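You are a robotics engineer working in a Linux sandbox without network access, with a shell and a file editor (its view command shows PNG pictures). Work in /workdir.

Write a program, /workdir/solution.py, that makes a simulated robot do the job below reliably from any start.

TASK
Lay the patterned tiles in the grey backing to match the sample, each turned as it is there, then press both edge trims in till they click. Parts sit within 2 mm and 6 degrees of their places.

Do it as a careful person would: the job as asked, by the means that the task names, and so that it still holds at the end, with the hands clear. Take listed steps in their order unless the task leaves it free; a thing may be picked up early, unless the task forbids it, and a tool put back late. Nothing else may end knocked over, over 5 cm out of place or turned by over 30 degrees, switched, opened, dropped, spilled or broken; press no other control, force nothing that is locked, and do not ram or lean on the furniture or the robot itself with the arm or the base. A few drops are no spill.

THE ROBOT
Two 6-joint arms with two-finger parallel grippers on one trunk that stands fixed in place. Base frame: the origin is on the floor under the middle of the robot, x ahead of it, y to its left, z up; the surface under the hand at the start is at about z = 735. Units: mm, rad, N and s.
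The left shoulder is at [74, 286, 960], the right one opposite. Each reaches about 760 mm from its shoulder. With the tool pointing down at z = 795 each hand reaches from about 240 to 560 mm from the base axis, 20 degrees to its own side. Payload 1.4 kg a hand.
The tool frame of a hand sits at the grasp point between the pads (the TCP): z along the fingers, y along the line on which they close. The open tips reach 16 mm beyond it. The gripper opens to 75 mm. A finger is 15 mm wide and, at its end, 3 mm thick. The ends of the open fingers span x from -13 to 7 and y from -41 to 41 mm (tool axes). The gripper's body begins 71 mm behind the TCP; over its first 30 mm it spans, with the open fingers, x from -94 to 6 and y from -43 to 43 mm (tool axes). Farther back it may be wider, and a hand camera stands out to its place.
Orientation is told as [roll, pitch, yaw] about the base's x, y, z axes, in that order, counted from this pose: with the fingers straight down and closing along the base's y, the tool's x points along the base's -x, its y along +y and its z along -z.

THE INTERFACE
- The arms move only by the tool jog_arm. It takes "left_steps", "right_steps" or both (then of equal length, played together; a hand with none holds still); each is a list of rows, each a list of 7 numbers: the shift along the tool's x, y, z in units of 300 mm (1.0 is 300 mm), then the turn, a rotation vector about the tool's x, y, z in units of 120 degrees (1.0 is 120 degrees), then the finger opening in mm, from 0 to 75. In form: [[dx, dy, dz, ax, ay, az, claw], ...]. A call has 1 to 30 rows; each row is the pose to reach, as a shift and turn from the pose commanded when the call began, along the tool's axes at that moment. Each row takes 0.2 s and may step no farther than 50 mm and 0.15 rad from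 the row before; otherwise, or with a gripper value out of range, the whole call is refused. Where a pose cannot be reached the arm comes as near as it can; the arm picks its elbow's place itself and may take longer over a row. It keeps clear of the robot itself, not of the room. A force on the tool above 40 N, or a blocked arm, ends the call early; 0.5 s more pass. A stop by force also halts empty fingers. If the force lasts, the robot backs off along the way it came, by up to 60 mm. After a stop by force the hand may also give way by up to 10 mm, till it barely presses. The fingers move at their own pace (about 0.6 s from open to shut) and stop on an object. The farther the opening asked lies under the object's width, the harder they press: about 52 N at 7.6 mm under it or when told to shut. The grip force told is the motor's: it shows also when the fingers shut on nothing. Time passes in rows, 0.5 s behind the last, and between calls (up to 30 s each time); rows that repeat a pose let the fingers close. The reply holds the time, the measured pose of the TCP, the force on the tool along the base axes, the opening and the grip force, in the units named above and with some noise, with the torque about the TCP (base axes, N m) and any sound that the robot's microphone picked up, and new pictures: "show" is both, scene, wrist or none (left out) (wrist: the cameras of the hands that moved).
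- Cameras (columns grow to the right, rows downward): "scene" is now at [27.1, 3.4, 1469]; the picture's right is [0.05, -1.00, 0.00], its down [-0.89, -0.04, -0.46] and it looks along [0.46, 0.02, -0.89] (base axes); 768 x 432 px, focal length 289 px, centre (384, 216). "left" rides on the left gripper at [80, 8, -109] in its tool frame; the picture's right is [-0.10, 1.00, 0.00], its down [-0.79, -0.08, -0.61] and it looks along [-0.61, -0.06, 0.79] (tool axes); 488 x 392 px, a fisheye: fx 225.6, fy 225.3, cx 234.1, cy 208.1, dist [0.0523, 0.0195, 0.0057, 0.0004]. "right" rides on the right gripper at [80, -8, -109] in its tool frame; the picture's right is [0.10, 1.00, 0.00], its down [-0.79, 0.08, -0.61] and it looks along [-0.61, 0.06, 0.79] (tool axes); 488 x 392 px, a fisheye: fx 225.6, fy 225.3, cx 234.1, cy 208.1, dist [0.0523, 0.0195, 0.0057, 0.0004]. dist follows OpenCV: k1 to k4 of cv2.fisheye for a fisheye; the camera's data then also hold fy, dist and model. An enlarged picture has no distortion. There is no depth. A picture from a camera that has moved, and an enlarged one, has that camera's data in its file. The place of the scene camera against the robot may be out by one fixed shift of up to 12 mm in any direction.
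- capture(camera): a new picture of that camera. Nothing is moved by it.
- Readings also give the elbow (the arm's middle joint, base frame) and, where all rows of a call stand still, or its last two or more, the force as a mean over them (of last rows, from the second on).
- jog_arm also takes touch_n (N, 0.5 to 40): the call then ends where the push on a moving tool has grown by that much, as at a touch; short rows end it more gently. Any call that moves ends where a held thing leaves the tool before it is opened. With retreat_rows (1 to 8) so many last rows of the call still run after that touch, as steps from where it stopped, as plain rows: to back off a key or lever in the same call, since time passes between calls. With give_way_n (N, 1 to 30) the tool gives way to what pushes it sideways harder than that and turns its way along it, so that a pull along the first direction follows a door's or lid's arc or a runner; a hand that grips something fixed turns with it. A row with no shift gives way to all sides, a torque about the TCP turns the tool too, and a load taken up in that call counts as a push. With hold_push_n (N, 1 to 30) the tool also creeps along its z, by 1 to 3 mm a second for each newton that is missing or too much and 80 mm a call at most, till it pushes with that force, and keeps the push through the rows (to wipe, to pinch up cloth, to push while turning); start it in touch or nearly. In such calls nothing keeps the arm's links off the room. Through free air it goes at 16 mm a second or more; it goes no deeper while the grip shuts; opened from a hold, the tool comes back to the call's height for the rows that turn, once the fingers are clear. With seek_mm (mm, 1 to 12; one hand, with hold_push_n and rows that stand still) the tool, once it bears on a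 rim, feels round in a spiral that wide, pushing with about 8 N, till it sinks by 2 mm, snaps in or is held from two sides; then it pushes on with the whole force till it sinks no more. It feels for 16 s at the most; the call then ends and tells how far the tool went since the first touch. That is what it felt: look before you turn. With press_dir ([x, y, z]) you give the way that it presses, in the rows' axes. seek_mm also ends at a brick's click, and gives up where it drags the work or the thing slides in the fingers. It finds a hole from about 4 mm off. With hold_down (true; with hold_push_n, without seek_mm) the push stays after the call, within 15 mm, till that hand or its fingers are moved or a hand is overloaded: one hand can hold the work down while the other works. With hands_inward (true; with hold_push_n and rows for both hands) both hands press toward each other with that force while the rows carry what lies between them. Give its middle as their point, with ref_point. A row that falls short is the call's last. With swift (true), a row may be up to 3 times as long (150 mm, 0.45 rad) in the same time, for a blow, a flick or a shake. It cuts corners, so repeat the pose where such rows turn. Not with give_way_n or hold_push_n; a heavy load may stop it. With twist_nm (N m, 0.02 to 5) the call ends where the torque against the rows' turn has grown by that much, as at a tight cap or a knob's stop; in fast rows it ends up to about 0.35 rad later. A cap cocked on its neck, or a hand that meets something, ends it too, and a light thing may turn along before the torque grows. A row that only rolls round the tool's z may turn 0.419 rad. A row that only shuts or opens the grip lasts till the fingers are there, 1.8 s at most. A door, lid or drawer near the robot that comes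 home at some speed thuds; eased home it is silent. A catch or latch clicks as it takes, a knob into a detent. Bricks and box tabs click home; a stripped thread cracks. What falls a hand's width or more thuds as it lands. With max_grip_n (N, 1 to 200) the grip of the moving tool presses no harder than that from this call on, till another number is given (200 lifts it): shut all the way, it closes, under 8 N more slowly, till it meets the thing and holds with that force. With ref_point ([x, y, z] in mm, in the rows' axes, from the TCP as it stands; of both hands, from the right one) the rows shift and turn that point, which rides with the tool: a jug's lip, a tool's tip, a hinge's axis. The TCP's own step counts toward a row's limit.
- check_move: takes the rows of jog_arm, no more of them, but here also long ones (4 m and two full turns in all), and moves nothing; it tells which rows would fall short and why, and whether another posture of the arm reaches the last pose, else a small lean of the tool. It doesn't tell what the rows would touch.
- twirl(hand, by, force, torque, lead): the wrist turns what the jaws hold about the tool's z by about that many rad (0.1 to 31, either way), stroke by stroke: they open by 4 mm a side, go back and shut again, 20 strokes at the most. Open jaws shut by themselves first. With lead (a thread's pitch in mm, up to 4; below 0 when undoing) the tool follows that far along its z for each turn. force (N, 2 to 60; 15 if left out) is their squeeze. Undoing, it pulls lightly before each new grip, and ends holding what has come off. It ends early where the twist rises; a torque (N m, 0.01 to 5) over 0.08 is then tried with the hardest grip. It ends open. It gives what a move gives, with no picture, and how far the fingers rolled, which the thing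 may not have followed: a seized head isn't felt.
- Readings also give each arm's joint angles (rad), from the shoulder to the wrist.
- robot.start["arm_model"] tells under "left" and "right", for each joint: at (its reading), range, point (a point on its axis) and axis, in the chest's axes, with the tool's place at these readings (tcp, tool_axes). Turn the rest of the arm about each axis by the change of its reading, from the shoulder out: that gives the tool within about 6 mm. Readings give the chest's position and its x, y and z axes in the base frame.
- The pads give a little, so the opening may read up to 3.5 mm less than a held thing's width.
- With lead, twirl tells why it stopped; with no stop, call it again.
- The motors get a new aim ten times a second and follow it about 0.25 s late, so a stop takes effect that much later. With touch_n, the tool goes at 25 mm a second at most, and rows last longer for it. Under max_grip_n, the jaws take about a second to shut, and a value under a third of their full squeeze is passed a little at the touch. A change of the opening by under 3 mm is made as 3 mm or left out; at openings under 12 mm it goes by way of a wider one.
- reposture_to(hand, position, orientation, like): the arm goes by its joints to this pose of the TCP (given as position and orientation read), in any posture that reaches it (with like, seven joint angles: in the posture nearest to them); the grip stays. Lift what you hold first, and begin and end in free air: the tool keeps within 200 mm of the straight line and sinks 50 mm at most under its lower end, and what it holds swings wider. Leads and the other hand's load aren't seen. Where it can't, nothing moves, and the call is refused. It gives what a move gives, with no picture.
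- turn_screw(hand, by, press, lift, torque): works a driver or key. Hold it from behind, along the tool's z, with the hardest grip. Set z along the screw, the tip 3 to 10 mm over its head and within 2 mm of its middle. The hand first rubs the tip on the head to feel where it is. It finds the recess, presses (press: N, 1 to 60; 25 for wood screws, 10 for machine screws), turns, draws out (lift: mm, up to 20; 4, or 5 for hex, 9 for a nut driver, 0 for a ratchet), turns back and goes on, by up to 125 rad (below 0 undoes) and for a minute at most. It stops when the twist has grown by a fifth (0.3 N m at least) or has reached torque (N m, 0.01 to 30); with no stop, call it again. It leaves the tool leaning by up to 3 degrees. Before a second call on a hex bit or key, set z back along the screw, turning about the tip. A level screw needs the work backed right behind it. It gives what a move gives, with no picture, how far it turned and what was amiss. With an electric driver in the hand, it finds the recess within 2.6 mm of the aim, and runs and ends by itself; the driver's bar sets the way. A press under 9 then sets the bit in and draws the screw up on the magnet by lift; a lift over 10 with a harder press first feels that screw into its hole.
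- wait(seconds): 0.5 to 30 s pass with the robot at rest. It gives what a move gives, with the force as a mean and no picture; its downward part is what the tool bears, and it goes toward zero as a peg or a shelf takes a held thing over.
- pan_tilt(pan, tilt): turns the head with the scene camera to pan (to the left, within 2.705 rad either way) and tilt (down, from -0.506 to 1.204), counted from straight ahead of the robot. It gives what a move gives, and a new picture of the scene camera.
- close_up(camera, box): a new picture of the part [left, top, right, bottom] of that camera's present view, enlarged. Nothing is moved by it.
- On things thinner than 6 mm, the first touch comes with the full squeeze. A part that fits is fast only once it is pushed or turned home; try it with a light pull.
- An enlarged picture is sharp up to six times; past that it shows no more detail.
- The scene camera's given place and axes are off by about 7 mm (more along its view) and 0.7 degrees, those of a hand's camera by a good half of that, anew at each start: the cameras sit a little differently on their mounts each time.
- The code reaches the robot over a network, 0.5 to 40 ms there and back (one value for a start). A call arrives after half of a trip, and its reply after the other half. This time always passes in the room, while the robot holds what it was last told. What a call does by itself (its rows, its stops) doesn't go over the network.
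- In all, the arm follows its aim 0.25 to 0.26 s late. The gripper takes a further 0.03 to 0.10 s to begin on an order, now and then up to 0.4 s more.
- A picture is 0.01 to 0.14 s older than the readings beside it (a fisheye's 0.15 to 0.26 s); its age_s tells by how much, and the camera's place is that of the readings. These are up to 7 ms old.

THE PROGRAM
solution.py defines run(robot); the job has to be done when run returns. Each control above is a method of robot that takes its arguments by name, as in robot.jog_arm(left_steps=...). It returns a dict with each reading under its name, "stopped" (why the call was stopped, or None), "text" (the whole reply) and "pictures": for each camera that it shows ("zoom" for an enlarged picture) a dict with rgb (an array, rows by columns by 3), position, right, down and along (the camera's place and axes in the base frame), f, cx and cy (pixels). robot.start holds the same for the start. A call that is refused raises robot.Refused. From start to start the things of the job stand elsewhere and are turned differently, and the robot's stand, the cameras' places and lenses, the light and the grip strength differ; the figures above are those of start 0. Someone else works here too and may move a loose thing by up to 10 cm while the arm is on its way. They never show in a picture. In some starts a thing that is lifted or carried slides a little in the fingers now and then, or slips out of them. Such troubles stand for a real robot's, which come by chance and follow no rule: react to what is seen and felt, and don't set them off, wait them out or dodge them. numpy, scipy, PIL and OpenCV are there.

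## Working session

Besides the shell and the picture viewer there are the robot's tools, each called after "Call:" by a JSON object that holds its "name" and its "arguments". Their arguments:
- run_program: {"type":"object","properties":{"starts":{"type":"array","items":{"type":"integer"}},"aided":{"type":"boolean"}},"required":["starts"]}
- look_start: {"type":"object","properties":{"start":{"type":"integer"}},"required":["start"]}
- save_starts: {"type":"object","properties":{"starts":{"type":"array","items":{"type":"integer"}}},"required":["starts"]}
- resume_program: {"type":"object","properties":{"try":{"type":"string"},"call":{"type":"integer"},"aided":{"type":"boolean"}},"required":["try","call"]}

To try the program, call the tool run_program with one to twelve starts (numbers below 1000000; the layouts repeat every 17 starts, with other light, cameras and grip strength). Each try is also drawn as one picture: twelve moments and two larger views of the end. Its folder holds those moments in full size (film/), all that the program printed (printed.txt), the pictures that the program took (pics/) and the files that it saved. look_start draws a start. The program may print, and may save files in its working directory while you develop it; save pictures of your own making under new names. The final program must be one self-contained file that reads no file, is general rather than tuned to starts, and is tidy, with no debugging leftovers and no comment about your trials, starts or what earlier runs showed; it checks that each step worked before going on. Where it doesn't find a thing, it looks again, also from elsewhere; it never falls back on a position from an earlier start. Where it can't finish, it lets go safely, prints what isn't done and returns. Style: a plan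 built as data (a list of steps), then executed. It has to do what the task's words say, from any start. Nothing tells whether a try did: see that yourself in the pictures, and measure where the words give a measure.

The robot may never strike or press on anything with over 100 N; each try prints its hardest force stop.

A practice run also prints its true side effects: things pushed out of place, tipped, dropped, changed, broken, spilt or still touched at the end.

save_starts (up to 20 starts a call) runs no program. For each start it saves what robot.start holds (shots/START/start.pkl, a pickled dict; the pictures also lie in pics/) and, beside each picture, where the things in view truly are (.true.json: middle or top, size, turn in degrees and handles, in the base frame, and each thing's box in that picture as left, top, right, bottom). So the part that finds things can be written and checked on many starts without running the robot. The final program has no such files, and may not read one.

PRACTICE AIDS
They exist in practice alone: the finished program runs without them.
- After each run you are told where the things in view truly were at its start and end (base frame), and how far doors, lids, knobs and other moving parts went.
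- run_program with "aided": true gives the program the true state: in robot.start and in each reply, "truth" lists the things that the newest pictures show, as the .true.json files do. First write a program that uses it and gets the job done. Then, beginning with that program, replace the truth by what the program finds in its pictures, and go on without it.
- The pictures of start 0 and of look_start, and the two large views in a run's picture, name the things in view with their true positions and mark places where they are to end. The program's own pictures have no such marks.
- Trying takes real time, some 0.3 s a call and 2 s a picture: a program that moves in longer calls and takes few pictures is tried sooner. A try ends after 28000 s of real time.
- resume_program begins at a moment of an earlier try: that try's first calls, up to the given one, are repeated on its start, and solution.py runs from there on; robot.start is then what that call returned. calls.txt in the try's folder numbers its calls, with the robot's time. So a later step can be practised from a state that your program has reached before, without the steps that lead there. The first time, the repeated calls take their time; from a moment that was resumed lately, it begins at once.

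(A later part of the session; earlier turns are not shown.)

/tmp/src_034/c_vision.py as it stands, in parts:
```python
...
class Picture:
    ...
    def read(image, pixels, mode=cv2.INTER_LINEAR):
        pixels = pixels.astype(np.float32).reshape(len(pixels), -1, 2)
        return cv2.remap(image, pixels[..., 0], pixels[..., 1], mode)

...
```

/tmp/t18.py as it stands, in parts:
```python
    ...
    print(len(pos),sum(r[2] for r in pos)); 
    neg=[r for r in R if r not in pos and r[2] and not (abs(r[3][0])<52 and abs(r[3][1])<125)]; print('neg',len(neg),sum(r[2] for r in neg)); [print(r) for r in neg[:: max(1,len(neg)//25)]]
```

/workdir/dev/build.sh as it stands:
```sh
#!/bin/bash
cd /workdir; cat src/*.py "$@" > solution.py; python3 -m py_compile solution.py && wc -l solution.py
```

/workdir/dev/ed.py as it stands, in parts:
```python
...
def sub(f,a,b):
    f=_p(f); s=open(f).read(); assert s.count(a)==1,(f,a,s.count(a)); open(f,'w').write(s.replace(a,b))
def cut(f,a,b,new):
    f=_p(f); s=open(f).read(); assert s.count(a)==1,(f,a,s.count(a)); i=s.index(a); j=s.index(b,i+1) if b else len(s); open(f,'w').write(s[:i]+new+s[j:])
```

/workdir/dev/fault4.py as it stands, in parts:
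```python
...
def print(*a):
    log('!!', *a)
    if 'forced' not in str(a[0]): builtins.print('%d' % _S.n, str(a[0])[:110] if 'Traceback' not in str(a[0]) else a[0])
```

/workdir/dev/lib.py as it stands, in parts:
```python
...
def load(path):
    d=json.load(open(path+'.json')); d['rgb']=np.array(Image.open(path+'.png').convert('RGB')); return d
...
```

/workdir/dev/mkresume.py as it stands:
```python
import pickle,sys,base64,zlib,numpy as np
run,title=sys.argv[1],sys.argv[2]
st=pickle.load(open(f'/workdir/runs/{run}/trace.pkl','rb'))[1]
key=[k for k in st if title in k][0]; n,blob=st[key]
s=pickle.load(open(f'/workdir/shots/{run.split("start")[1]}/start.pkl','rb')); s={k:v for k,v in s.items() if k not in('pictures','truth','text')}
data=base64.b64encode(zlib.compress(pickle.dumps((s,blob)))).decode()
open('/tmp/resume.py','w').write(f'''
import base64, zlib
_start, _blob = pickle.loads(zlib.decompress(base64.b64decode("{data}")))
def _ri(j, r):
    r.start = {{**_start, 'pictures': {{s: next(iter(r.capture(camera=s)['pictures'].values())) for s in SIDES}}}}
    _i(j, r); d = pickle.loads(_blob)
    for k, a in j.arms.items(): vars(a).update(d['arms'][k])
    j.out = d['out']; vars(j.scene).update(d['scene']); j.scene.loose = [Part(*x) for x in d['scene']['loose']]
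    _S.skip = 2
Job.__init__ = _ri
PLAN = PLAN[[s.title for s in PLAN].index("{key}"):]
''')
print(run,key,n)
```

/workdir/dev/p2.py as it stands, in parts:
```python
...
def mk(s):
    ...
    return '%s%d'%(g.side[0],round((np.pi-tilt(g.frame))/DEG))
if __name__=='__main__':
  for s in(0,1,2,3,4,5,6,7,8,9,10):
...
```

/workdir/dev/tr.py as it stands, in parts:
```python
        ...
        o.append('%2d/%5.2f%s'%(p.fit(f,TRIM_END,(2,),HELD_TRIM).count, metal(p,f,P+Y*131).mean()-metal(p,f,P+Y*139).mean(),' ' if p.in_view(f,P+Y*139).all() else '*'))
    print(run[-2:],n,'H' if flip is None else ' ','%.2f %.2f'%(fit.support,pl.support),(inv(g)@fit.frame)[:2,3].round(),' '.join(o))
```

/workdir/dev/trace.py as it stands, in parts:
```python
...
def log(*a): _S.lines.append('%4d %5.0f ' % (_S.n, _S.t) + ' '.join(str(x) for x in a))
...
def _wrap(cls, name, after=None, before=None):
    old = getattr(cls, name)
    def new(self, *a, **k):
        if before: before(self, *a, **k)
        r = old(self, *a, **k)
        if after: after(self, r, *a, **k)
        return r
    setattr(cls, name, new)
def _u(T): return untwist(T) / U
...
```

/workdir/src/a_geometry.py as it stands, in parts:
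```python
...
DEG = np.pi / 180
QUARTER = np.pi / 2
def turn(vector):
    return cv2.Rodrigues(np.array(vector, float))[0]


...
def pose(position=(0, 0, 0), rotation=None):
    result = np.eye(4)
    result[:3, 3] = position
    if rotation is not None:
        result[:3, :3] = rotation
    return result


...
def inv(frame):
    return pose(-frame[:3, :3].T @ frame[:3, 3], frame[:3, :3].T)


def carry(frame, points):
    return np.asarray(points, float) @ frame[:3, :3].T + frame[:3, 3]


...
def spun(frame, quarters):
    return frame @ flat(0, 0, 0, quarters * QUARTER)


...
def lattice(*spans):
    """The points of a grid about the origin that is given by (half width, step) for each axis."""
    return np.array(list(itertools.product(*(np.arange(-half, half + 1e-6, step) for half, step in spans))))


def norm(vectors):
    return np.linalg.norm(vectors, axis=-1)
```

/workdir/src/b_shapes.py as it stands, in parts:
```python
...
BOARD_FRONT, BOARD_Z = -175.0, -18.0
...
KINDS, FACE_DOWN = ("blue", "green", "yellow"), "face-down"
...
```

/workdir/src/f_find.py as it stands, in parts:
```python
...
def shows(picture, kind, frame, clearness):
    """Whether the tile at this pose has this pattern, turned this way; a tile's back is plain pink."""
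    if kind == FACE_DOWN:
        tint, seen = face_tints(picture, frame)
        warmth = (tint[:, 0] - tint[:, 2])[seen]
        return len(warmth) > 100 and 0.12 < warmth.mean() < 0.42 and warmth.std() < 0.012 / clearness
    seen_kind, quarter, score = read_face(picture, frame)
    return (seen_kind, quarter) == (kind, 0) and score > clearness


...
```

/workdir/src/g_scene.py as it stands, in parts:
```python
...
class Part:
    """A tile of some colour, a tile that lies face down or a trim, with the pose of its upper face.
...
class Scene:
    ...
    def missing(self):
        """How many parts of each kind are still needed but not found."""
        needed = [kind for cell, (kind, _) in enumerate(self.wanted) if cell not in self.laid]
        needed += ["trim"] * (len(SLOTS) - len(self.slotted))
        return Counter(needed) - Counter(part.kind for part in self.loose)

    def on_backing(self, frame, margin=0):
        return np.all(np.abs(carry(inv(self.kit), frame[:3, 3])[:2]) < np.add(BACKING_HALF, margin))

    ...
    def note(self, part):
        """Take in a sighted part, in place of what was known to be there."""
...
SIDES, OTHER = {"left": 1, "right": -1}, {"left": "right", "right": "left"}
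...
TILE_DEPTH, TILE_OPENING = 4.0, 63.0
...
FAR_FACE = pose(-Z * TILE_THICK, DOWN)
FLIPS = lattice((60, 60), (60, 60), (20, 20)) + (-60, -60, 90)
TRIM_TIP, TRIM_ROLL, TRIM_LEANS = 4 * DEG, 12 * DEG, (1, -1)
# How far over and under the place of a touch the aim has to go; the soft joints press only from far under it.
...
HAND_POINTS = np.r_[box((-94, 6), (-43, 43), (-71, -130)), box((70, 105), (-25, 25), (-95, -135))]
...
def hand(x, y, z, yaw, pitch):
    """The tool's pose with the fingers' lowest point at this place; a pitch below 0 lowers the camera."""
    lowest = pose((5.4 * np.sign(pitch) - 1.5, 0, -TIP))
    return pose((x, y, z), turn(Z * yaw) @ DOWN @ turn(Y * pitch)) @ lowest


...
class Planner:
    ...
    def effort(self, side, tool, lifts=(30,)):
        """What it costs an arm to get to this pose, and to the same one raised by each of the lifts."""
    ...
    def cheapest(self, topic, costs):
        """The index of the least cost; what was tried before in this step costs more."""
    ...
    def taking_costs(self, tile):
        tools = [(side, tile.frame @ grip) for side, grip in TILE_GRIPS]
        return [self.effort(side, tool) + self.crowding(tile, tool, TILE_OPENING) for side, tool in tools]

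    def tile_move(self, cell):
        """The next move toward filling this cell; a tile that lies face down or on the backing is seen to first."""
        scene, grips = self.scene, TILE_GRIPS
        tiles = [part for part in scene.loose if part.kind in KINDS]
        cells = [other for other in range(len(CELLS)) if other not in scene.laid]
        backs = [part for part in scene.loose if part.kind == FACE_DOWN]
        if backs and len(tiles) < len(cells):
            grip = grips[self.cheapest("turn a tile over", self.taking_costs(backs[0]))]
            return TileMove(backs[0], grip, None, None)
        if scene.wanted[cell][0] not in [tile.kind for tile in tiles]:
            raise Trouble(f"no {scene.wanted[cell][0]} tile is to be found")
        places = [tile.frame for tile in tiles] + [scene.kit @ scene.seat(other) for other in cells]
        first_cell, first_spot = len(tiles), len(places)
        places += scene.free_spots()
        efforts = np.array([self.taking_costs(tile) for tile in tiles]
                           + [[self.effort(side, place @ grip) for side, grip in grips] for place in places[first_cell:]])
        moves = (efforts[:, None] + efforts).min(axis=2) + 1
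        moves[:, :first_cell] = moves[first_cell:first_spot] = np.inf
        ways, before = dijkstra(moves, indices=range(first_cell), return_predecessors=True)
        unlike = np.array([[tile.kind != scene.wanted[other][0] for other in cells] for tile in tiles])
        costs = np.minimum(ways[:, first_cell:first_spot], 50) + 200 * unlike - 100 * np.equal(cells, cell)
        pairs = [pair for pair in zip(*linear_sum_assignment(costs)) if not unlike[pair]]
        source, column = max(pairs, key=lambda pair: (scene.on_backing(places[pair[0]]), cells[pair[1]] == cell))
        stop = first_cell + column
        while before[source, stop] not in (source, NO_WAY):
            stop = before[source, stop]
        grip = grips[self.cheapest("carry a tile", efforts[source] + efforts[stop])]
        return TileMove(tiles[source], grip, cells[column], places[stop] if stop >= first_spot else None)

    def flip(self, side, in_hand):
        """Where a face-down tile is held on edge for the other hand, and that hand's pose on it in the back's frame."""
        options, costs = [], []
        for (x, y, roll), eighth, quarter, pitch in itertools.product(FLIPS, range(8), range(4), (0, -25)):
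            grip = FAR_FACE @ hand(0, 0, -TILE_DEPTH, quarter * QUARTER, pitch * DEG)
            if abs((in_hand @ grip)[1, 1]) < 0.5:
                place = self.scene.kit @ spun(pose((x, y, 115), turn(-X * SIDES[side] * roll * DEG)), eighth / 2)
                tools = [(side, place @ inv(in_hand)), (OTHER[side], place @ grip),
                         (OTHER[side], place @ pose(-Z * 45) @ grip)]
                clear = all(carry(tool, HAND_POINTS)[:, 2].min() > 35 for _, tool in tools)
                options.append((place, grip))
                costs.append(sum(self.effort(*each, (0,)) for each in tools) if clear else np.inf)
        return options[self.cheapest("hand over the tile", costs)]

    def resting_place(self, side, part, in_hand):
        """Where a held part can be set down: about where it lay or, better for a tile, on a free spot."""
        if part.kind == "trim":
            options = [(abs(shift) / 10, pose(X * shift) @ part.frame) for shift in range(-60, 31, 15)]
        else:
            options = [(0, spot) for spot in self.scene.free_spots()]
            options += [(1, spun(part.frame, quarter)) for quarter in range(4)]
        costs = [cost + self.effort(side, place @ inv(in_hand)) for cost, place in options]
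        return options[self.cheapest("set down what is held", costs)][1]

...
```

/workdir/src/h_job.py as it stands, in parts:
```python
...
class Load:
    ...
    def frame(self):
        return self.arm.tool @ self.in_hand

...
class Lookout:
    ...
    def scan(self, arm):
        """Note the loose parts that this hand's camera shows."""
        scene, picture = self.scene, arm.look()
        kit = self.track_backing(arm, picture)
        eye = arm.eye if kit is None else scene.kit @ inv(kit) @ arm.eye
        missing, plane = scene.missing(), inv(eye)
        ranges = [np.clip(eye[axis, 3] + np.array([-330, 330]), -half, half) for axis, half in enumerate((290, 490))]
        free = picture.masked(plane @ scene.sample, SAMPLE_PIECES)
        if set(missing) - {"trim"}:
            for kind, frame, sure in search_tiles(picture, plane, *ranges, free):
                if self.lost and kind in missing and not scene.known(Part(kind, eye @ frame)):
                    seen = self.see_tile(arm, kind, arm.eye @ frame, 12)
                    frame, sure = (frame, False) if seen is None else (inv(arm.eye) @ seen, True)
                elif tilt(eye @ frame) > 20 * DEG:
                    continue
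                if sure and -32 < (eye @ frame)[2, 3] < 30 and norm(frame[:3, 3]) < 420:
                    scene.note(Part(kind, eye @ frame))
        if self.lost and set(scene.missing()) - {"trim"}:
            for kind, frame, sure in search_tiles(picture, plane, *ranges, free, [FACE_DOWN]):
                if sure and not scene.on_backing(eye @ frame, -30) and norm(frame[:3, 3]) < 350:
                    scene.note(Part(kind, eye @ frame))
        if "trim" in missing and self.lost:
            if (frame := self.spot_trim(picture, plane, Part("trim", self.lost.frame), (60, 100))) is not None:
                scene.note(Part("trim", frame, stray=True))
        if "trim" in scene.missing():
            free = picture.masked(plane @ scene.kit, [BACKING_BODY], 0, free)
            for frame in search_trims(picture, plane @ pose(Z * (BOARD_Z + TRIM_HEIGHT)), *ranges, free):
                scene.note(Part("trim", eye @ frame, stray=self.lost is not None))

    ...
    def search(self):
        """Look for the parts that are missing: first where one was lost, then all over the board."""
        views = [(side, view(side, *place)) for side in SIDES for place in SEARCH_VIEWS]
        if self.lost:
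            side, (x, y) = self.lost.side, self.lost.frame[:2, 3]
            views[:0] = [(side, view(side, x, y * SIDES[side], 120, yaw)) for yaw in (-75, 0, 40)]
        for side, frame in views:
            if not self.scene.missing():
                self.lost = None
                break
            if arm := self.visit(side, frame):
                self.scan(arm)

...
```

```bash
cd /workdir; cat > /tmp/e22.py <<'EOF'
exec(open('dev/ed.py').read())
sub('g_scene.py','''FLIPS = lattice((60, 60), (60, 60), (20, 20)) + (-60, -60, 90)
''','''# Where the left hand may offer a tile to the right one (x, y in the robot's frame), and by how much it is tipped up.
FLIPS = lattice((20, 40), (50, 50), (20, 20)) + (400, -100, 90)
''')
sub('g_scene.py','''        efforts = np.array([self.taking_costs(tile) for tile in tiles]
                           + [[self.effort(side, place @ grip) for side, grip in grips] for place in places[first_cell:]])
''','''        putting = [[self.effort(side, place @ grip) for side, grip in grips] for place in places[first_cell:]]
        efforts = np.array([self.taking_costs(tile) for tile in tiles] + putting)
''')
cut('g_scene.py','''        options, costs = [], []
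        for (x, y, roll), eighth''','''    def resting_place''','''        options, costs, sign = [], [], SIDES[side]
        for (x, y, roll), eighth, quarter, pitch in itertools.product(FLIPS, range(8), range(4), (0, -25, 25)):
            grip = FAR_FACE @ hand(0, 0, -TILE_DEPTH, quarter * QUARTER, pitch * DEG)
            if abs((in_hand @ grip)[1, 1]) < 0.5:
                place = self.arms[side].base @ spun(pose((x, y * sign, 920), turn(-X * sign * roll * DEG)), eighth / 2)
                tools = [(side, place @ inv(in_hand)), (OTHER[side], place @ grip),
                         (OTHER[side], place @ pose(-Z * 45) @ grip)]
                clear = all(carry(tool, HAND_POINTS)[:, 2].min() > 35 for _, tool in tools)
                room = min(0.3, *(self.arms[which].room(tool) for which, tool in tools))
                options.append((place, grip))
                costs.append(sum(self.effort(*each, (0,)) for each in tools) / 4 - 3 * room if clear else np.inf)
        return options[self.cheapest("hand over the tile", costs)]

''')
EOF
python3 /tmp/e22.py; dev/build.sh; cat > /tmp/t19.py <<'EOF'
src=open('dev/p2.py').read(); exec(src[:src.index("if __name__")])
np.set_printoptions(precision=2,suppress=True)
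for s in (0,1,3,7,10):
    j,b=mk(s)
    for side in SIDES:
      for pitch in (0,-20,-40,20):
        t=time.time(); j.planner.tried.clear(); ih=inv(hand(0,0,-4,0,pitch*DEG))
        place,grip=j.planner.flip(side,ih); g=place@inv(ih); k=place@grip
        if s in (0,10):print(s,side,pitch,'%.1fs'%(time.time()-t),place[:3,3]+b,'giver z',g[:3,2],'x',g[:3,0],'taker z',k[:3,2],'x',k[:3,0],'%.2f %.2f'%(j.arms[side].room(g),j.arms[OTHER[side]].room(k)))
EOF
python3 /tmp/t19.py; cat dev/lib.py
```

```text
2145 solution.py
0 left 0 1.1s [ 380. -150.  920.] giver z [ 0. -1. -0.] x [-1.  0.  0.] taker z [-0.    0.91 -0.42] x [0.   0.42 0.91] 0.37 0.42
0 left -20 1.2s [ 420. -150.  920.] giver z [ 0.34 -0.94 -0.  ] x [-0.94 -0.34 -0.  ] taker z [-0.    0.91 -0.42] x [0.   0.42 0.91] 0.31 0.41
0 left -40 1.0s [420. -50. 920.] giver z [-0.45 -0.88 -0.17] x [ 0.54 -0.42  0.73] taker z [ 0.3   0.75 -0.59] x [ 0.64 -0.62 -0.46] 0.15 0.59
0 left 20 1.2s [ 420. -150.  920.] giver z [-0.24 -0.97  0.09] x [-0.66  0.09 -0.74] taker z [ 0.3   0.75 -0.59] x [-0.64  0.62  0.46] 0.29 0.66
0 right 0 1.1s [380. 150. 920.] giver z [ 0.  1. -0.] x [-1.  0.  0.] taker z [ 0.   -0.91 -0.42] x [-0.   -0.42  0.91] 0.37 0.42
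0 right -20 1.2s [420. 150. 920.] giver z [ 0.34  0.94 -0.  ] x [-0.94  0.34 -0.  ] taker z [ 0.   -0.91 -0.42] x [-0.   -0.42  0.91] 0.31 0.41
0 right -40 1.0s [420.  50. 920.] giver z [-0.45  0.88 -0.17] x [0.54 0.42 0.73] taker z [ 0.3  -0.75 -0.59] x [-0.64 -0.62  0.46] 0.15 0.59
0 right 20 1.1s [420. 150. 920.] giver z [-0.24  0.97  0.09] x [-0.66 -0.09 -0.74] taker z [ 0.3  -0.75 -0.59] x [-0.64 -0.62  0.46] 0.29 0.66
10 left 0 1.1s [ 380. -150.  920.] giver z [ 0. -1. -0.] x [-1.  0.  0.] taker z [-0.    0.91 -0.42] x [0.   0.42 0.91] 0.37 0.42
10 left -20 1.2s [ 420. -150.  920.] giver z [ 0.34 -0.94 -0.  ] x [-0.94 -0.34 -0.  ] taker z [-0.    0.91 -0.42] x [0.   0.42 0.91] 0.31 0.41
10 left -40 1.0s [420. -50. 920.] giver z [-0.45 -0.88 -0.17] x [ 0.54 -0.42  0.73] taker z [ 0.3   0.75 -0.59] x [ 0.64 -0.62 -0.46] 0.15 0.59
10 left 20 1.2s [ 420. -150.  920.] giver z [-0.24 -0.97  0.09] x [-0.66  0.09 -0.74] taker z [ 0.3   0.75 -0.59] x [-0.64  0.62  0.46] 0.29 0.66
10 right 0 1.1s [380. 150. 920.] giver z [ 0.  1. -0.] x [-1.  0.  0.] taker z [ 0.   -0.91 -0.42] x [-0.   -0.42  0.91] 0.37 0.42
10 right -20 1.2s [420. 150. 920.] giver z [ 0.34  0.94 -0.  ] x [-0.94  0.34 -0.  ] taker z [ 0.   -0.91 -0.42] x [-0.   -0.42  0.91] 0.31 0.41
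10 right -40 1.1s [420.  50. 920.] giver z [-0.45  0.88 -0.17] x [0.54 0.42 0.73] taker z [ 0.3  -0.75 -0.59] x [-0.64 -0.62  0.46] 0.15 0.59
10 right 20 1.2s [420. 150. 920.] giver z [-0.24  0.97  0.09] x [-0.66 -0.09 -0.74] taker z [ 0.3  -0.75 -0.59] x [-0.64 -0.62  0.46] 0.29 0.66
import glob as _g, pickle, json, time, sys
from PIL import Image
for _f in sorted(_g.glob('/workdir/src/*.py')): exec(compile(open(_f).read(),_f,'exec'))
np.set_printoptions(precision=2,suppress=True,linewidth=200)
def load(path):
    d=json.load(open(path+'.json')); d['rgb']=np.array(Image.open(path+'.png').convert('RGB')); return d
def truth(s):
    T={}
    for c in ['scene','left','right']:
        for t in json.load(open(f'/workdir/shots/{s}/pics/000_{c}.true.json'))['things']: T[(t['name'],tuple(t['centre']))]=t
    return list(T.values())
def draw(pic,items,scale=2,mask=None):
    im=np.clip(pic.rgb,0,255).astype(np.uint8).copy()
    if mask is not None: im[mask==0]=im[mask==0]//2+np.array([0,0,90],np.uint8)
    im=cv2.resize(im,None,fx=scale,fy=scale,interpolation=cv2.INTER_CUBIC)
    for T,P,c in items:
        for u in pic.project(carry(T,P)): cv2.circle(im,tuple(np.round(((u+.5)*scale-.5)*8).astype(int).tolist()),8,c,-1,cv2.LINE_AA,3)
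    return im
def grid(ims,cols,out='/tmp/m.png'):
    h=max(i.shape[0] for i in ims); w=max(i.shape[1] for i in ims); W=np.zeros((h*((len(ims)+cols-1)//cols),w*cols,3),np.uint8)
    for k,i in enumerate(ims): W[k//cols*h:k//cols*h+i.shape[0],k%cols*w:k%cols*w+i.shape[1]]=i
    Image.fromarray(W).save(out)
def plot(series,w=300,h=240,title=''):
    im=np.full((h,w,3),255,np.uint8); xs=np.concatenate([np.array(x,float) for x,y in series]); ys=np.concatenate([np.array(y,float) for x,y in series])
    fx=lambda x:10+(w-20)*(np.array(x)-xs.min())/(np.ptp(xs)+1e-9); fy=lambda y:h-10-(h-30)*(np.array(y)-ys.min())/(np.ptp(ys)+1e-9)
    for k,(x,y) in enumerate(series):
        c=[(200,0,0),(0,0,200),(0,150,0),(150,100,0)][k%4]; P=np.c_[fx(x),fy(y)].astype(np.int32); cv2.polylines(im,[P],False,c,1,cv2.LINE_AA)
        for p in P: cv2.circle(im,tuple(p.tolist()),2,c,-1)
    cv2.putText(im,'%s x%.0f..%.0f y%.1f..%.1f'%(title,xs.min(),xs.max(),ys.min(),ys.max()),(4,14),0,.42,(0,0,0),1,cv2.LINE_AA); return im
_LK={}
def look(run,n):
    """picture, tool, mount, scene, load of a traced look"""
    if run not in _LK:
        L=pickle.load(open(f'/workdir/runs/{run}/trace.pkl','rb'))[0]
        F=sorted((f for f in _g.glob(f'/workdir/runs/{run}/pics/*.png') if '/000_' not in f),key=lambda f:int(f.split('/')[-1].split('_')[0]))
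        _LK[run]={l[0]:(*l,f) for l,f in zip(L,F[-len(L):])}
    _,side,tool,mount,gap,sd,ld=_LK[run][n][:7]
    p=Picture(load(_LK[run][n][-1][:-4])); p.whole=p.free; p.free=p.masked(inv(mount),hand_bodies(gap))
    sc=Scene(); vars(sc).update(sd); sc.loose=[Part(*x) for x in sd['loose']]
    return p,tool,mount,sc,ld
U=np.repeat([1,DEG],3)
```

```bash
cd /workdir; cat > /tmp/e23.py <<'EOF'
exec(open('dev/ed.py').read())
sub('f_find.py','0.12 < warmth.mean() < 0.42 and warmth.std() < 0.012 / clearness','0.17 < warmth.mean() < 0.36 and warmth.std() < 0.01 / clearness')
sub('h_job.py','''                if sure and not scene.on_backing(eye @ frame, -30) and norm(frame[:3, 3]) < 350:
                    scene.note(Part(kind, eye @ frame))
''','''                on_board = (inv(scene.kit) @ eye @ frame)[0, 3] > BOARD_FRONT and not scene.on_backing(eye @ frame, -30)
                if sure and on_board and norm(frame[:3, 3]) < 350:
                    scene.note(Part(kind, eye @ frame))
''')
EOF
python3 /tmp/e23.py; grep -n "BOARD_FRONT" src/b_shapes.py; sed -i 's/neg=\[r for r in R if r not in pos and r\[2\] and/neg=[r for r in R if r not in pos and r[2] and r[3][0]>BOARD_FRONT and r[7]<350 and/' /tmp/t18.py; time python3 /tmp/t18.py
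```

```text
7:BOARD_FRONT, BOARD_Z = -175.0, -18.0
428 438 57.944602489471436
23 18
neg 0 0
real	0m58.851s
user	1m51.568s
sys	0m1.799s
```

```bash
cd /workdir; grep -n "STEP\|FAULT\|!!" runs/034_start122/log.txt | sed -n 1,60p | cut -c1-150; cat dev/lg.sh
```

```text
1:   0     0 STEP find the backing with the left camera
3:   4     7 STEP read the sample
4:   6    12 STEP survey the left side
15:  16    42 STEP find the backing with the right camera
17:  20    54 STEP survey the right side
28:  30    76 STEP find all parts
29:  30    76 STEP lay the tile in row 1, column 1
36:  44    95 FAULT tile blue [ -22.8 -262.6   35.8   -0.6   -0.6  -88.4]
38:  45    96 !! lay the tile in row 1, column 1: forced drop
49:  59   116 !! lay the tile in row 1, column 1: something holds the right hand back
57:  70   130 !! lay the tile in row 1, column 1: something holds the right hand back
66:  94   159 !! lay the tile in row 1, column 1: the fingers do not get round the blue tile
74: 104   176 !! lay the tile in row 1, column 1: something holds the right hand back
80: 114   190 !! lay the tile in row 1, column 1: something holds the right hand back
98: 142   224 STEP lay the tile in row 2, column 1
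108: 176   261 FAULT tile yellow [  53.5 -252.1   36.1   -0.6   -0.2  -92.6]
110: 177   262 !! lay the tile in row 2, column 1: forced drop
125: 206   298 !! lay the tile in row 2, column 1: the backing is not where it was
137: 220   311 STEP lay the tile in row 1, column 2
145: 237   331 FAULT tile yellow [   4.1 -168.2   34.8   -0.3   -0.1   89. ]
147: 238   332 !! lay the tile in row 1, column 2: forced drop
157: 263   363 !! lay the tile in row 1, column 2: the yellow tile is not where it was
183: 307   410 STEP lay the tile in row 2, column 2
190: 322   438 !! lay the tile in row 2, column 2: forced setback
192: 324   440 !! lay the tile in row 2, column 2: forced setback
194: 326   443 !! lay the tile in row 2, column 2: forced setback
221: 368   486 STEP lay the tile in row 1, column 3
223: 370   495 !! lay the tile in row 1, column 3: the right arm does not reach that far
232: 389   524 FAULT tile green [-21.7 -12.2  31.1   0.1   4.1  93.6]
233: 390   525 !! lay the tile in row 1, column 3: forced drop
241: 401   546 !! lay the tile in row 1, column 3: the green tile is not in its cell
252: 419   570 FAULT tile green [-23.7  -9.2  48.6  -4.9   4.8  92.5]
253: 420   571 !! lay the tile in row 1, column 3: forced drop
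299: 491   648 STEP lay the tile in row 2, column 3
300: 491   648 STEP lay the tile in row 1, column 4
307: 505   671 FAULT tile yellow [ -6.4  77.7  39.4  -0.9   0.1 167.1]
308: 506   672 !! lay the tile in row 1, column 4: forced drop
333: 546   713 STEP lay the tile in row 2, column 4
340: 559   732 FAULT tile blue [-28.2 151.7  37.9   0.2  -0.2  -1.5]
342: 560   733 !! lay the tile in row 2, column 4: forced drop
402: 634   887 !! lay the tile in row 2, column 4: the left arm stopped in row 30 (left hand): the held thing left the tool; the commanded pose is now
461: 704  1035 !! lay the tile in row 2, column 4: the left arm stopped in row 6 (left hand): the held thing left the tool; the commanded pose is now 
583: 842  1311 STEP lay the tile in row 1, column 5
634: 894  1434 !! lay the tile in row 1, column 5: no blue tile is to be found
686: 949  1562 !! lay the tile in row 1, column 5: no blue tile is to be found
738:1004  1689 !! lay the tile in row 1, column 5: no blue tile is to be found
790:1059  1819 !! lay the tile in row 1, column 5: no blue tile is to be found
842:1114  1947 !! lay the tile in row 1, column 5: no blue tile is to be found
894:1169  2073 !! lay the tile in row 1, column 5: no blue tile is to be found
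946:1224  2201 !! lay the tile in row 1, column 5: no blue tile is to be found
998:1279  2329 !! lay the tile in row 1, column 5: no blue tile is to be found
1050:1334  2461 !! lay the tile in row 1, column 5: no blue tile is to be found
1102:1389  2591 !! lay the tile in row 1, column 5: no blue tile is to be found
1103:1389  2591 STEP get clear
1104:1392  2595 STEP put back what is held
1105:1392  2595 STEP take the hands away
1106:1393  2600 !! Not done: lay the tile in row 1, column 5; lay the tile in row 2, column 5; check the tiles; press the near trim into its slot; mak
#!/bin/bash
# lg.sh run from to
grep -v 'jog.*\[".* joints allow[^"]*"\]$' /workdir/runs/$1/log.txt | awk -v a=${2:-0} -v b=${3:-99999} '$1>=a && $1<=b' | sed -e 's/  */ /g' -e 's/\[ /[/g' -e 's/ \]/]/g' | cut -c1-${4:-170}
```

```bash
cd /workdir; cat >> dev/trace.py <<'EOF'
_wrap(Job, 'turn_over', lambda j, r: log('  turned', j.load.arm.side, j.load.part.kind, j.load.arm.gap), lambda j: log('  turn over', j.load.arm.gap))
_wrap(Planner, 'flip', lambda p, r, *a: log('  flip', _u(r[0]), _u(r[1])))
EOF
ls shots | tr '\n' ' '; grep -n "^ *84[0-3]" runs/034_start122/calls.txt | cut -c1-120
```

```text
0 1 10 11 12 13 14 15 16 2 3 4 5 55 59 6 61 62 7 8 9 840:840 1308.8 s capture
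841:841 1311.0 s jog_arm
842:842 1311.0 s capture
843:843 1316.7 s jog_arm
```

Call:
{"name": "save_starts", "arguments": {"starts": [122]}}

```text
shots/122: start.pkl, pics/000_scene.true.json, pics/000_right.true.json, pics/000_left.true.json
```

```bash
cd /workdir; python3 dev/mkresume.py 034_start122 "row 1, column 5" && sed -i "s/    _S.skip = 2/    _S.skip = 2; j.lost = Loss('left', flat(-28, 152, 38))/" /tmp/resume.py && cp /tmp/resume.py /tmp/resume_flip.py && dev/build.sh dev/trace.py /tmp/resume_flip.py; cat >> solution.py <<'EOF'
PLAN = PLAN[:2]
EOF
```

```text
034_start122 lay the tile in row 1, column 5 842
2270 solution.py
```

Call:
{"name": "resume_program", "arguments": {"try": "034_start122", "call": 842, "aided": true}}

```text
start 122: the program ran to its end; ended at 2301 s after 457 calls; force stops 0; side effects: none; picture: runs/036_start122/film.png
truly, at the start (base frame, mm): yellow patterned tile middle [485.0, -100.0, 759.0], turned 87.0 degrees; blue patterned tile middle [395.0, 350.0, 759.0], turned -93.0 degrees; green patterned tile middle [440.0, 440.0, 759.0], turned 177.0 degrees; blue patterned tile middle [440.0, -190.0, 759.0], turned -177.0 degrees; yellow patterned tile middle [485.0, 350.0, 759.0], turned -90.0 degrees; blue patterned tile middle [395.0, -100.0, 759.0], turned 3.0 degrees; yellow patterned tile middle [530.0, -190.0, 759.0], turned -93.0 degrees; green patterned tile middle [575.0, -100.0, 759.0], turned -180.0 degrees; yellow patterned tile middle [575.0, 350.0, 759.0], turned 93.0 degrees; blue patterned tile middle [530.0, 440.0, 759.0], turned 90.0 degrees; aluminium edge trim middle [595.0, 125.0, 757.0], turned -90.0 degrees; aluminium edge trim middle [659.0, 100.0, 757.0], turned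 -89.0 degrees; grey tile backing middle [465.0, 125.0, 758.0], turned -90.0 degrees; tiling kit board middle [565.0, 125.0, 745.0], turned -90.0 degrees; finished border sample middle [760.0, 125.0, 830.0], turned -90.0 degrees
truly, at the end (base frame, mm): yellow patterned tile middle [438.0, 71.0, 769.0], turned 90.0 degrees; blue patterned tile middle [438.0, 233.0, 769.0], turned 90.0 degrees; green patterned tile middle [438.0, 125.0, 769.0], turned 90.0 degrees; blue patterned tile middle [438.0, 17.0, 769.0], turned -180.0 degrees; yellow patterned tile middle [492.0, 233.0, 769.0], turned 0.0 degrees; blue patterned tile middle [492.0, 71.0, 769.0], turned 0.0 degrees; yellow patterned tile middle [492.0, 17.0, 769.0], turned -90.0 degrees; green patterned tile middle [492.0, 125.0, 769.0], turned -90.0 degrees; yellow patterned tile middle [437.0, 179.0, 769.0], turned -180.0 degrees; blue patterned tile middle [492.0, 179.0, 769.0], turned -90.0 degrees; aluminium edge trim middle [595.0, 125.0, 757.0], turned -90.0 degrees; aluminium edge trim middle [659.0, 100.0, 757.0], turned -89.0 degrees; orange work t-shirt middle [460.0, -504.0, 776.0], its own corners (two of the hem, then the upper outer ends) [[324.0, -460.0, 737.0], [460.0, -486.0, 736.0], [374.0, -581.0, 738.0], [390.0, -425.0, 736.0]], the middle of its top edge [599.0, -513.0, 744.0], 13% lying open; grey tile backing middle [465.0, 125.0, 758.0], turned -90.0 degrees
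57 1447 lay the tile in row 1, column 5: the face-down tile does not lie as it seemed to
116 1593 lay the tile in row 1, column 5: the face-down tile does not lie as it seemed to
174 1733 lay the tile in row 1, column 5: the face-down tile does not lie as it seemed to
232 1872 lay the tile in row 1, column 5: the face-down tile does not lie as it seemed to
290 2008 lay the tile in row 1, column 5: the face-down tile does not lie as it seemed to
457 2301 The tiles are laid and both trims have clicked home.
```

```bash
cd /workdir; dev/lg.sh 036_start122 0 60 150 | grep -v "kit \|scan" ; echo ...; dev/lg.sh 036_start122 285 420 170 | grep -v " kit \|scan"
```

```text
 2 0 STEP lay the tile in row 1, column 5
 54 1436 take face-down [-35. 193. -2.] left pitch 0 cell None False
 57 1447 tile 1.00 y3 0.52 [0.2 -1.9 0.1 -15.7 -3. 1.4] F [0.6 0. -0.2]
 57 1447 !! lay the tile in row 1, column 5: the face-down tile does not lie as it seemed to
 57 1447 recover
...
 287 1998 take face-down [-34. 193. -2.] left pitch 0 cell None False
 290 2008 tile 0.95 y3 0.52 [1. -0. -0.1 -18.3 -4.3 1.5] F [-0.1 -0.2 0.9]
 290 2008 !! lay the tile in row 1, column 5: the face-down tile does not lie as it seemed to
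 290 2008 recover
 345 2136 take face-down [-35. 193. -3.] left pitch 10 cell None False
 348 2146 tile 1.00 g0 0.24 [-0.4 -2.6 -0.3 -9.6 -2.4 1.7] F [-0.2 1. 0.3]
 350 2149 tile 0.97 g0 0.24 [2.1 0. -0.3 -0.5 -0.4 0.2] F [0.9 0.4 0.1]
 354 2152 tile 0.99 g0 0.24 [-0.6 0. -0.5 -0.1 -0. -0.2] F [1. -0.8 2.5]
 358 2156 tile 0.99 g0 0.24 [-0.3 -0.1 0. -0. -0. -0.1] F [-1.8 -0.4 4.]
 362 2158 tile 0.99 g0 0.24 [0.1 0.1 -0.3 0.2 -0.1 -0.] F [-1.2 -0.2 2.7]
 365 2161 tile 0.99 g0 0.24 [-0.4 -0. -0.1 -0. 0. -0.] F [0.4 0.7 5.9]
 365 2161 close
 367 2165 TRUTH blue patterned tile [428. 320. 783.] 77.0 165
 367 2165 held gap 49.2 F [-0.5 0.8 -1.4]
 367 2165 turn over 49.2
 367 2165 flip [-111.4 -304.9 151.7 -90.1 2.7 -4.] [0. -0.5 -21.4 -19.6 -19.6 -88.4]
 368 2169 TRUTH blue patterned tile [428. 318. 868.] 77.0 165
 369 2176 TRUTH blue patterned tile [393. 25. 895.] 40.0 116
 370 2181 TRUTH blue patterned tile [355. -181. 909.] -4.0 91
 373 2187 tile 0.92 b0 0.87 [-10.6 -0. -6.1 0.2 -1.4 -1.] F [1. -0.2 0.2]
 375 2190 tile 0.89 b0 0.99 [-0.2 0.2 0.4 0. 0.2 0.] F [0.9 -1. -0.9]
 379 2193 tile 0.84 b0 0.98 [-0.3 0.1 0.3 -0.1 0.1 0.1] F [0. 0.2 0.]
 380 2196 grip right 40 49.0 F [0.4 -0.7 0.3]
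 381 2197 grip left 63.0 63.3 F [-0.3 0.5 0.6]
 384 2207 turned right blue 49.0
 387 2215 TRUTH blue patterned tile [337. -14. 759.] 91.0 1
 388 2216 TRUTH blue patterned tile [336. -14. 752.] 90.0 1
 389 2218 let go
 389 2218 take blue [-130. -140. -10.] left pitch 0 cell 4 False
 393 2233 tile 1.00 b0 0.98 [-0.3 0.3 0.3 0.3 0.1 0.1] F [0.4 0. 0.9]
 395 2234 tile 1.00 b0 0.98 [-0. 0.1 -0.2 0.1 0.1 0.1] F [-0.5 0.5 -0.2]
 400 2238 tile 1.00 b0 0.98 [-0.3 -0.1 0.5 0. 0.1 0.1] F [-0.1 0.5 -0.4]
 404 2242 tile 1.00 b0 0.98 [-0.9 -0.4 0.1 0.1 0. 0.1] F [0.3 -0.6 0.3]
 404 2242 close
 406 2246 held gap 49.2 F [-0.3 -0.3 -0.8]
 409 2251 heldtile 0.99 [-0. -0.2 -0.5 -0.1 -0.1 0.2]
 417 2258 heldtile 1.00 [0. -0.3 0.4 -0.2 -0.1 0.2]
 418 2258 miss [0.2 -0.5 0.5 -0.3 0. 0.4] xy 0.70
 419 2259 TRUTH blue patterned tile [438. 233. 769.] 90.0 0
 419 2259 let go
```

```bash
cd /workdir; cat > /tmp/e24.py <<'EOF'
exec(open('dev/ed.py').read())
sub('g_scene.py','''    def on_backing(self, frame, margin=0):''','''    def face_down(self):
        return [part for part in self.loose if part.kind == FACE_DOWN]

    def complete(self):
        """Whether all parts are found; a tile that lies face down stands for any one that is missing."""
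        return sum(self.missing().values()) <= len(self.face_down())

    def on_backing(self, frame, margin=0):''')
sub('g_scene.py','''        backs = [part for part in scene.loose if part.kind == FACE_DOWN]
        if backs and len(tiles) < len(cells):
''','''        if (backs := scene.face_down()) and scene.missing():
''')
sub('h_job.py','''        if self.lost and set(scene.missing()) - {"trim"}:''','''        if self.lost and not scene.complete() and set(scene.missing()) - {"trim"}:''')
sub('h_job.py','''            if not self.scene.missing():
                self.lost = None''','''            if self.scene.complete():
                self.lost = None''')
EOF
python3 /tmp/e24.py; dev/build.sh; awk 'length>120' solution.py; python3 /tmp/unused.py; sed -n 1,30p solution.py; cat src/b_shapes.py
```

```text
2152 solution.py
unused global run
unread attrs []
default never used view yaw
default never used shove most_lead
long 0 max 120
"""Lay patterned tiles in a backing as the sample shows, then press in two edge trims.

Every position that matters is measured with the hand cameras, by fitting the
edges of known shapes.  The kit frame sits in the middle of the backing's floor:
x points at the sample, y runs along the rows and z is up.  Units: mm, rad, N.
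"""
import itertools
from collections import Counter, namedtuple
from contextlib import contextmanager
from dataclasses import dataclass
from functools import cached_property

import cv2
import numpy as np
from scipy.optimize import linear_sum_assignment
from scipy.sparse.csgraph import dijkstra
from scipy.spatial.transform import Rotation

# ---------------------------------------------------------------- geometry

X, Y, Z = np.eye(3)
DOWN = np.diag([-1.0, 1.0, -1.0])
DEG = np.pi / 180
QUARTER = np.pi / 2


def turn(vector):
    return cv2.Rodrigues(np.array(vector, float))[0]



# ---------------------------------------------------------------- shapes

PITCH, RIB_HALF, RIB_WALL, RIB_TOP = 54.0, 1.5, 2.2, 4.2
BACKING_HALF = (81.8, 155.0)
SLOT_X, SLOT_HALF = 64.05, (3.6, 135.6)
BOARD_FRONT, BOARD_Z = -175.0, -18.0
TILE_HALF, TILE_THICK, TILE_BEVEL = 25.0, 8.0, 0.4
TRIM_HALF, TRIM_HEIGHT, TONGUE_HALF = (5.5, 135.0), 21.0, 3.2
CELLS = [((row - 0.5) * PITCH, (column - 2) * PITCH) for row in range(2) for column in range(5)]

# Colour mixes, each of which is higher inside its thing than around it.
MIXES = {"pale": (0.0, 0.3, 0.7), "blue": (-0.7, 0.0, 0.7),
         "green": (-0.9, 1.0, -0.1), "yellow": (0.45, 0.45, -0.9), "dark": (-0.3, -0.4, -0.3),
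         "ochre": (0.3, 0.7, -0.45), "bright": (0.3, 0.4, 0.3), "metal": (-0.5, 0.2, 0.7)}
MIX_NAMES = list(MIXES)
MIX_WEIGHTS = np.array(list(MIXES.values()), np.float32)
ANY_MIX = -1
KINDS, FACE_DOWN = ("blue", "green", "yellow"), "face-down"

# Points on an outline, the way into the thing there, the way along it, and the mix.
Edges = namedtuple("Edges", "points inward along mix")


def joined(parts):
    return Edges(*(np.concatenate(field) for field in zip(*parts)))


def chosen(edges, keep):
    return Edges(*(field[keep] for field in edges))


def placed(frame, edges):
    rotation = frame[:3, :3].T
    return Edges(carry(frame, edges.points), edges.inward @ rotation, edges.along @ rotation, edges.mix)


def stroke(a, b, mix, spacing, z=0.0):
    """The level edge from a to b that has the thing on its left."""
    a, b = np.r_[a, z], np.r_[b, z]
    count = max(1, round(norm(b - a) / spacing))
    along = np.tile((b - a) / norm(b - a), (count, 1))
    points = a + np.outer((np.arange(count) + 0.5) / count, b - a)
    return Edges(points, np.cross(Z, along), along, np.full(count, MIX_NAMES.index(mix)))


def outline(corners, mix, spacing):
    """The edges of a polygon: anticlockwise for a thing, clockwise for a hole."""
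    ends = zip(corners, np.roll(corners, -1, axis=0))
    return joined([stroke(a, b, mix, spacing) for a, b in ends])


def rectangle(half_x, half_y, x=0.0):
    return np.array([(x - half_x, -half_y), (x + half_x, -half_y), (x + half_x, half_y), (x - half_x, half_y)])


def pattern(kind):
    """The coloured polygon on a tile's top."""
    h = TILE_HALF
    if kind == "yellow":
        return np.array([(-h, -h), (h, -h), (-h, h)])
    if kind == "green":
        return np.array([(-h, -h), (h, -h), (0, 20.0)])
    angles = np.linspace(0, QUARTER, 25)
    ring = np.c_[np.cos(angles), np.sin(angles)]
    return np.r_[44.0 * ring, 19.0 * ring[::-2]] - h


def tile_edges(kind, spacing):
    """A tile's top, whose middle is the origin of the tile's frame."""
    rim = outline(rectangle(TILE_HALF, TILE_HALF), "pale", spacing)
    if kind == FACE_DOWN:
        return placed(pose(-Z * TILE_BEVEL), rim)
    patch = pattern(kind)
    inside = (rim.points + 0.3 * rim.inward)[:, :2]
    depth = np.array([cv2.pointPolygonTest(patch.astype(np.float32), tuple(p), True) for p in inside])
    colour = outline(patch, kind, spacing)
    thinning = max(1, round(spacing / 2.9)) if kind == "blue" else 1
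    on_rim = np.abs(colour.points).max(axis=1) > TILE_HALF - 0.01
    if kind == "yellow":
        colour.mix[on_rim] = MIX_NAMES.index("ochre")
    colour = chosen(colour, on_rim | (np.arange(len(on_rim)) % thinning == 0))
    edges = joined([chosen(rim, depth < -1.5), colour])
    edges.points[np.abs(edges.points).max(axis=1) > TILE_HALF - 0.01, 2] = -TILE_BEVEL
    return edges


def upright_edges(across, eye):
    """The two upright edges of that side of a tile which faces the point `eye` and runs along `across`."""
    facing = np.cross(across, Z)
    middle = facing * np.sign(facing @ eye) * (TILE_HALF - TILE_BEVEL)
    sides, heights = np.repeat([-1, 1], 6), np.tile(np.linspace(-6.5, -1.5, 6), 2)
    points = middle + np.outer(sides * TILE_HALF, across) + np.outer(heights, Z)
    return Edges(points, np.outer(-sides, across), np.tile(Z, (len(sides), 1)), np.full(len(sides), ANY_MIX))


def trim_edges(spacing):
    """A trim's top, whose middle is the origin of the trim's frame; y runs along it."""
    half_x, half_y = TRIM_HALF[0] - 0.5, TRIM_HALF[1] - 0.5
    side = stroke((half_x, -half_y), (half_x, half_y), "metal", spacing, -0.5)
    end = stroke((3.5, half_y), (-3.5, half_y), "metal", spacing / 5, -0.5)
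    half = joined([side, end])
    return joined([half, placed(flat(0, 0, 0, np.pi), half)])


def sample_edges(spacing):
    """The tops of the sample's ten tiles, set off by the dark joints."""
    rim = outline(rectangle(TILE_HALF, TILE_HALF), "bright", spacing)
    return joined([placed(flat(x, y, 0), rim) for x, y in CELLS])


def backing_edges(eye, spacing):
    """The backing's rim, slots and ribs, as they are outlined from the point `eye`."""
    parts = [outline(rectangle(*BACKING_HALF), "pale", spacing)]
    parts += [outline(rectangle(*SLOT_HALF, x)[::-1], "pale", spacing) for x in (-SLOT_X, SLOT_X)]
    section = np.array([(-RIB_HALF, 0), (-RIB_HALF, RIB_WALL), (0, RIB_TOP), (RIB_HALF, RIB_WALL), (RIB_HALF, 0)])
    for axis, across, lengthwise in ((0, 2, 5), (1, 5, 2)):
        normal, along = np.eye(3)[axis], np.eye(3)[1 - axis]
        offsets = np.linspace(-21, 21, round(42 / spacing) + 1)
        stations = np.add.outer((np.arange(lengthwise) - (lengthwise - 1) / 2) * PITCH, offsets).ravel()
        ones = np.ones((len(stations), 1))
        for place in (np.arange(across + 1) - across / 2) * PITCH:
            slope = (place + section[:, 0] - eye[axis]) / (eye[2] - section[:, 1])
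            for (offset, z), side in ((section[slope.argmin()], -1), (section[slope.argmax()], 1)):
                points = np.outer(stations, along) + normal * (place + offset) + Z * z
                parts.append(Edges(points, ones * normal * side, ones * along, np.zeros(len(stations), int)))
    return joined(parts)


def rough_backing_edges():
    """A few edges of the backing that are enough to search for it."""
    spans = [((x + 2.5, 135), (x + 2.5, -135)) for x in (-PITCH, 0, PITCH)]
    spans += [((-PITCH, y + 2.5), (PITCH, y + 2.5)) for y in (np.arange(6) - 2.5) * PITCH]
    half = joined([stroke(a, b, "pale", 18) for a, b in spans])
    return joined([half, placed(flat(0, 0, 0, np.pi), half), outline(rectangle(*BACKING_HALF), "pale", 12)])


# Straight pieces of one finger's outline, from its pad's plane: ends, the way in, and points on it.
FINGER_OUTLINE = [((7.1, 3.08, 14), (7.05, 6.76, -6), -Y, 10), ((7.4, 8.45, -14), (7.4, 12.7, -24), -Y, 5),
                  ((5, 0.05, 15.77), (-1.5, 0.05, 15.71), Y, 6), ((-5, 0.04, 14.48), (-15, 0.04, 3.27), Y, 6),
                  ((7, 1.7, 16), (7, 2.1, 16), -Z, 3)]
FINGER_HULLS = [[(7, 0, 16), (7, 2.7, 16), (-4, 0, 16), (-4, 2.7, 16), (7, 0, -11), (7, 7.7, -11), (-28, 0, -11)],
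                [(7, 0, -11), (7, 7.7, -11), (-28, 0, -11), (7, 0, -66), (7, 30, -52), (7, 30, -66), (-76, 0, -66)]]
PALM = box((-94, 10), (-50, 50), (-170, -64))
TIP = 16.0


def finger_edges(gap):
    """The outline of both fingers in the tool's frame, as the hand's camera sees it."""
    parts = []
    for (a, b, inward, count), side in itertools.product(FINGER_OUTLINE, ((1, 1, 1), (1, -1, 1))):
        points = (np.linspace(a, b, count) + Y * gap / 2) * side
        along = (points[-1] - points[0]) / norm(points[-1] - points[0])
        parts.append(Edges(points, np.tile(inward * side, (count, 1)), np.tile(along, (count, 1)),
                           np.full(count, MIX_NAMES.index("dark"))))
    return joined(parts)


def hand_bodies(gap):
    return [PALM] + [(np.array(hull) + Y * gap / 2) * (1, side, 1) for hull in FINGER_HULLS for side in (1, -1)]


TILE_BODY = box((-TILE_HALF, TILE_HALF), (-TILE_HALF, TILE_HALF), (-TILE_THICK, 0))


def trim_section(lying):
    """A trim's half width and its height."""
    return (TRIM_HEIGHT / 2, 2 * TRIM_HALF[0]) if lying else (TRIM_HALF[0], TRIM_HEIGHT)


def trim_pieces(half_width, height):
    return [box((-half_width, half_width), (y, y + 45), (-height, 0)) for y in range(-135, 135, 45)]
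```

```bash
cd /workdir; cp solution.py dev/solution_037.py; rm -rf /tmp/src_037; cp -r src /tmp/src_037; grep -c "FAULT\|pickle\|truth" solution.py
```

```text
0
```

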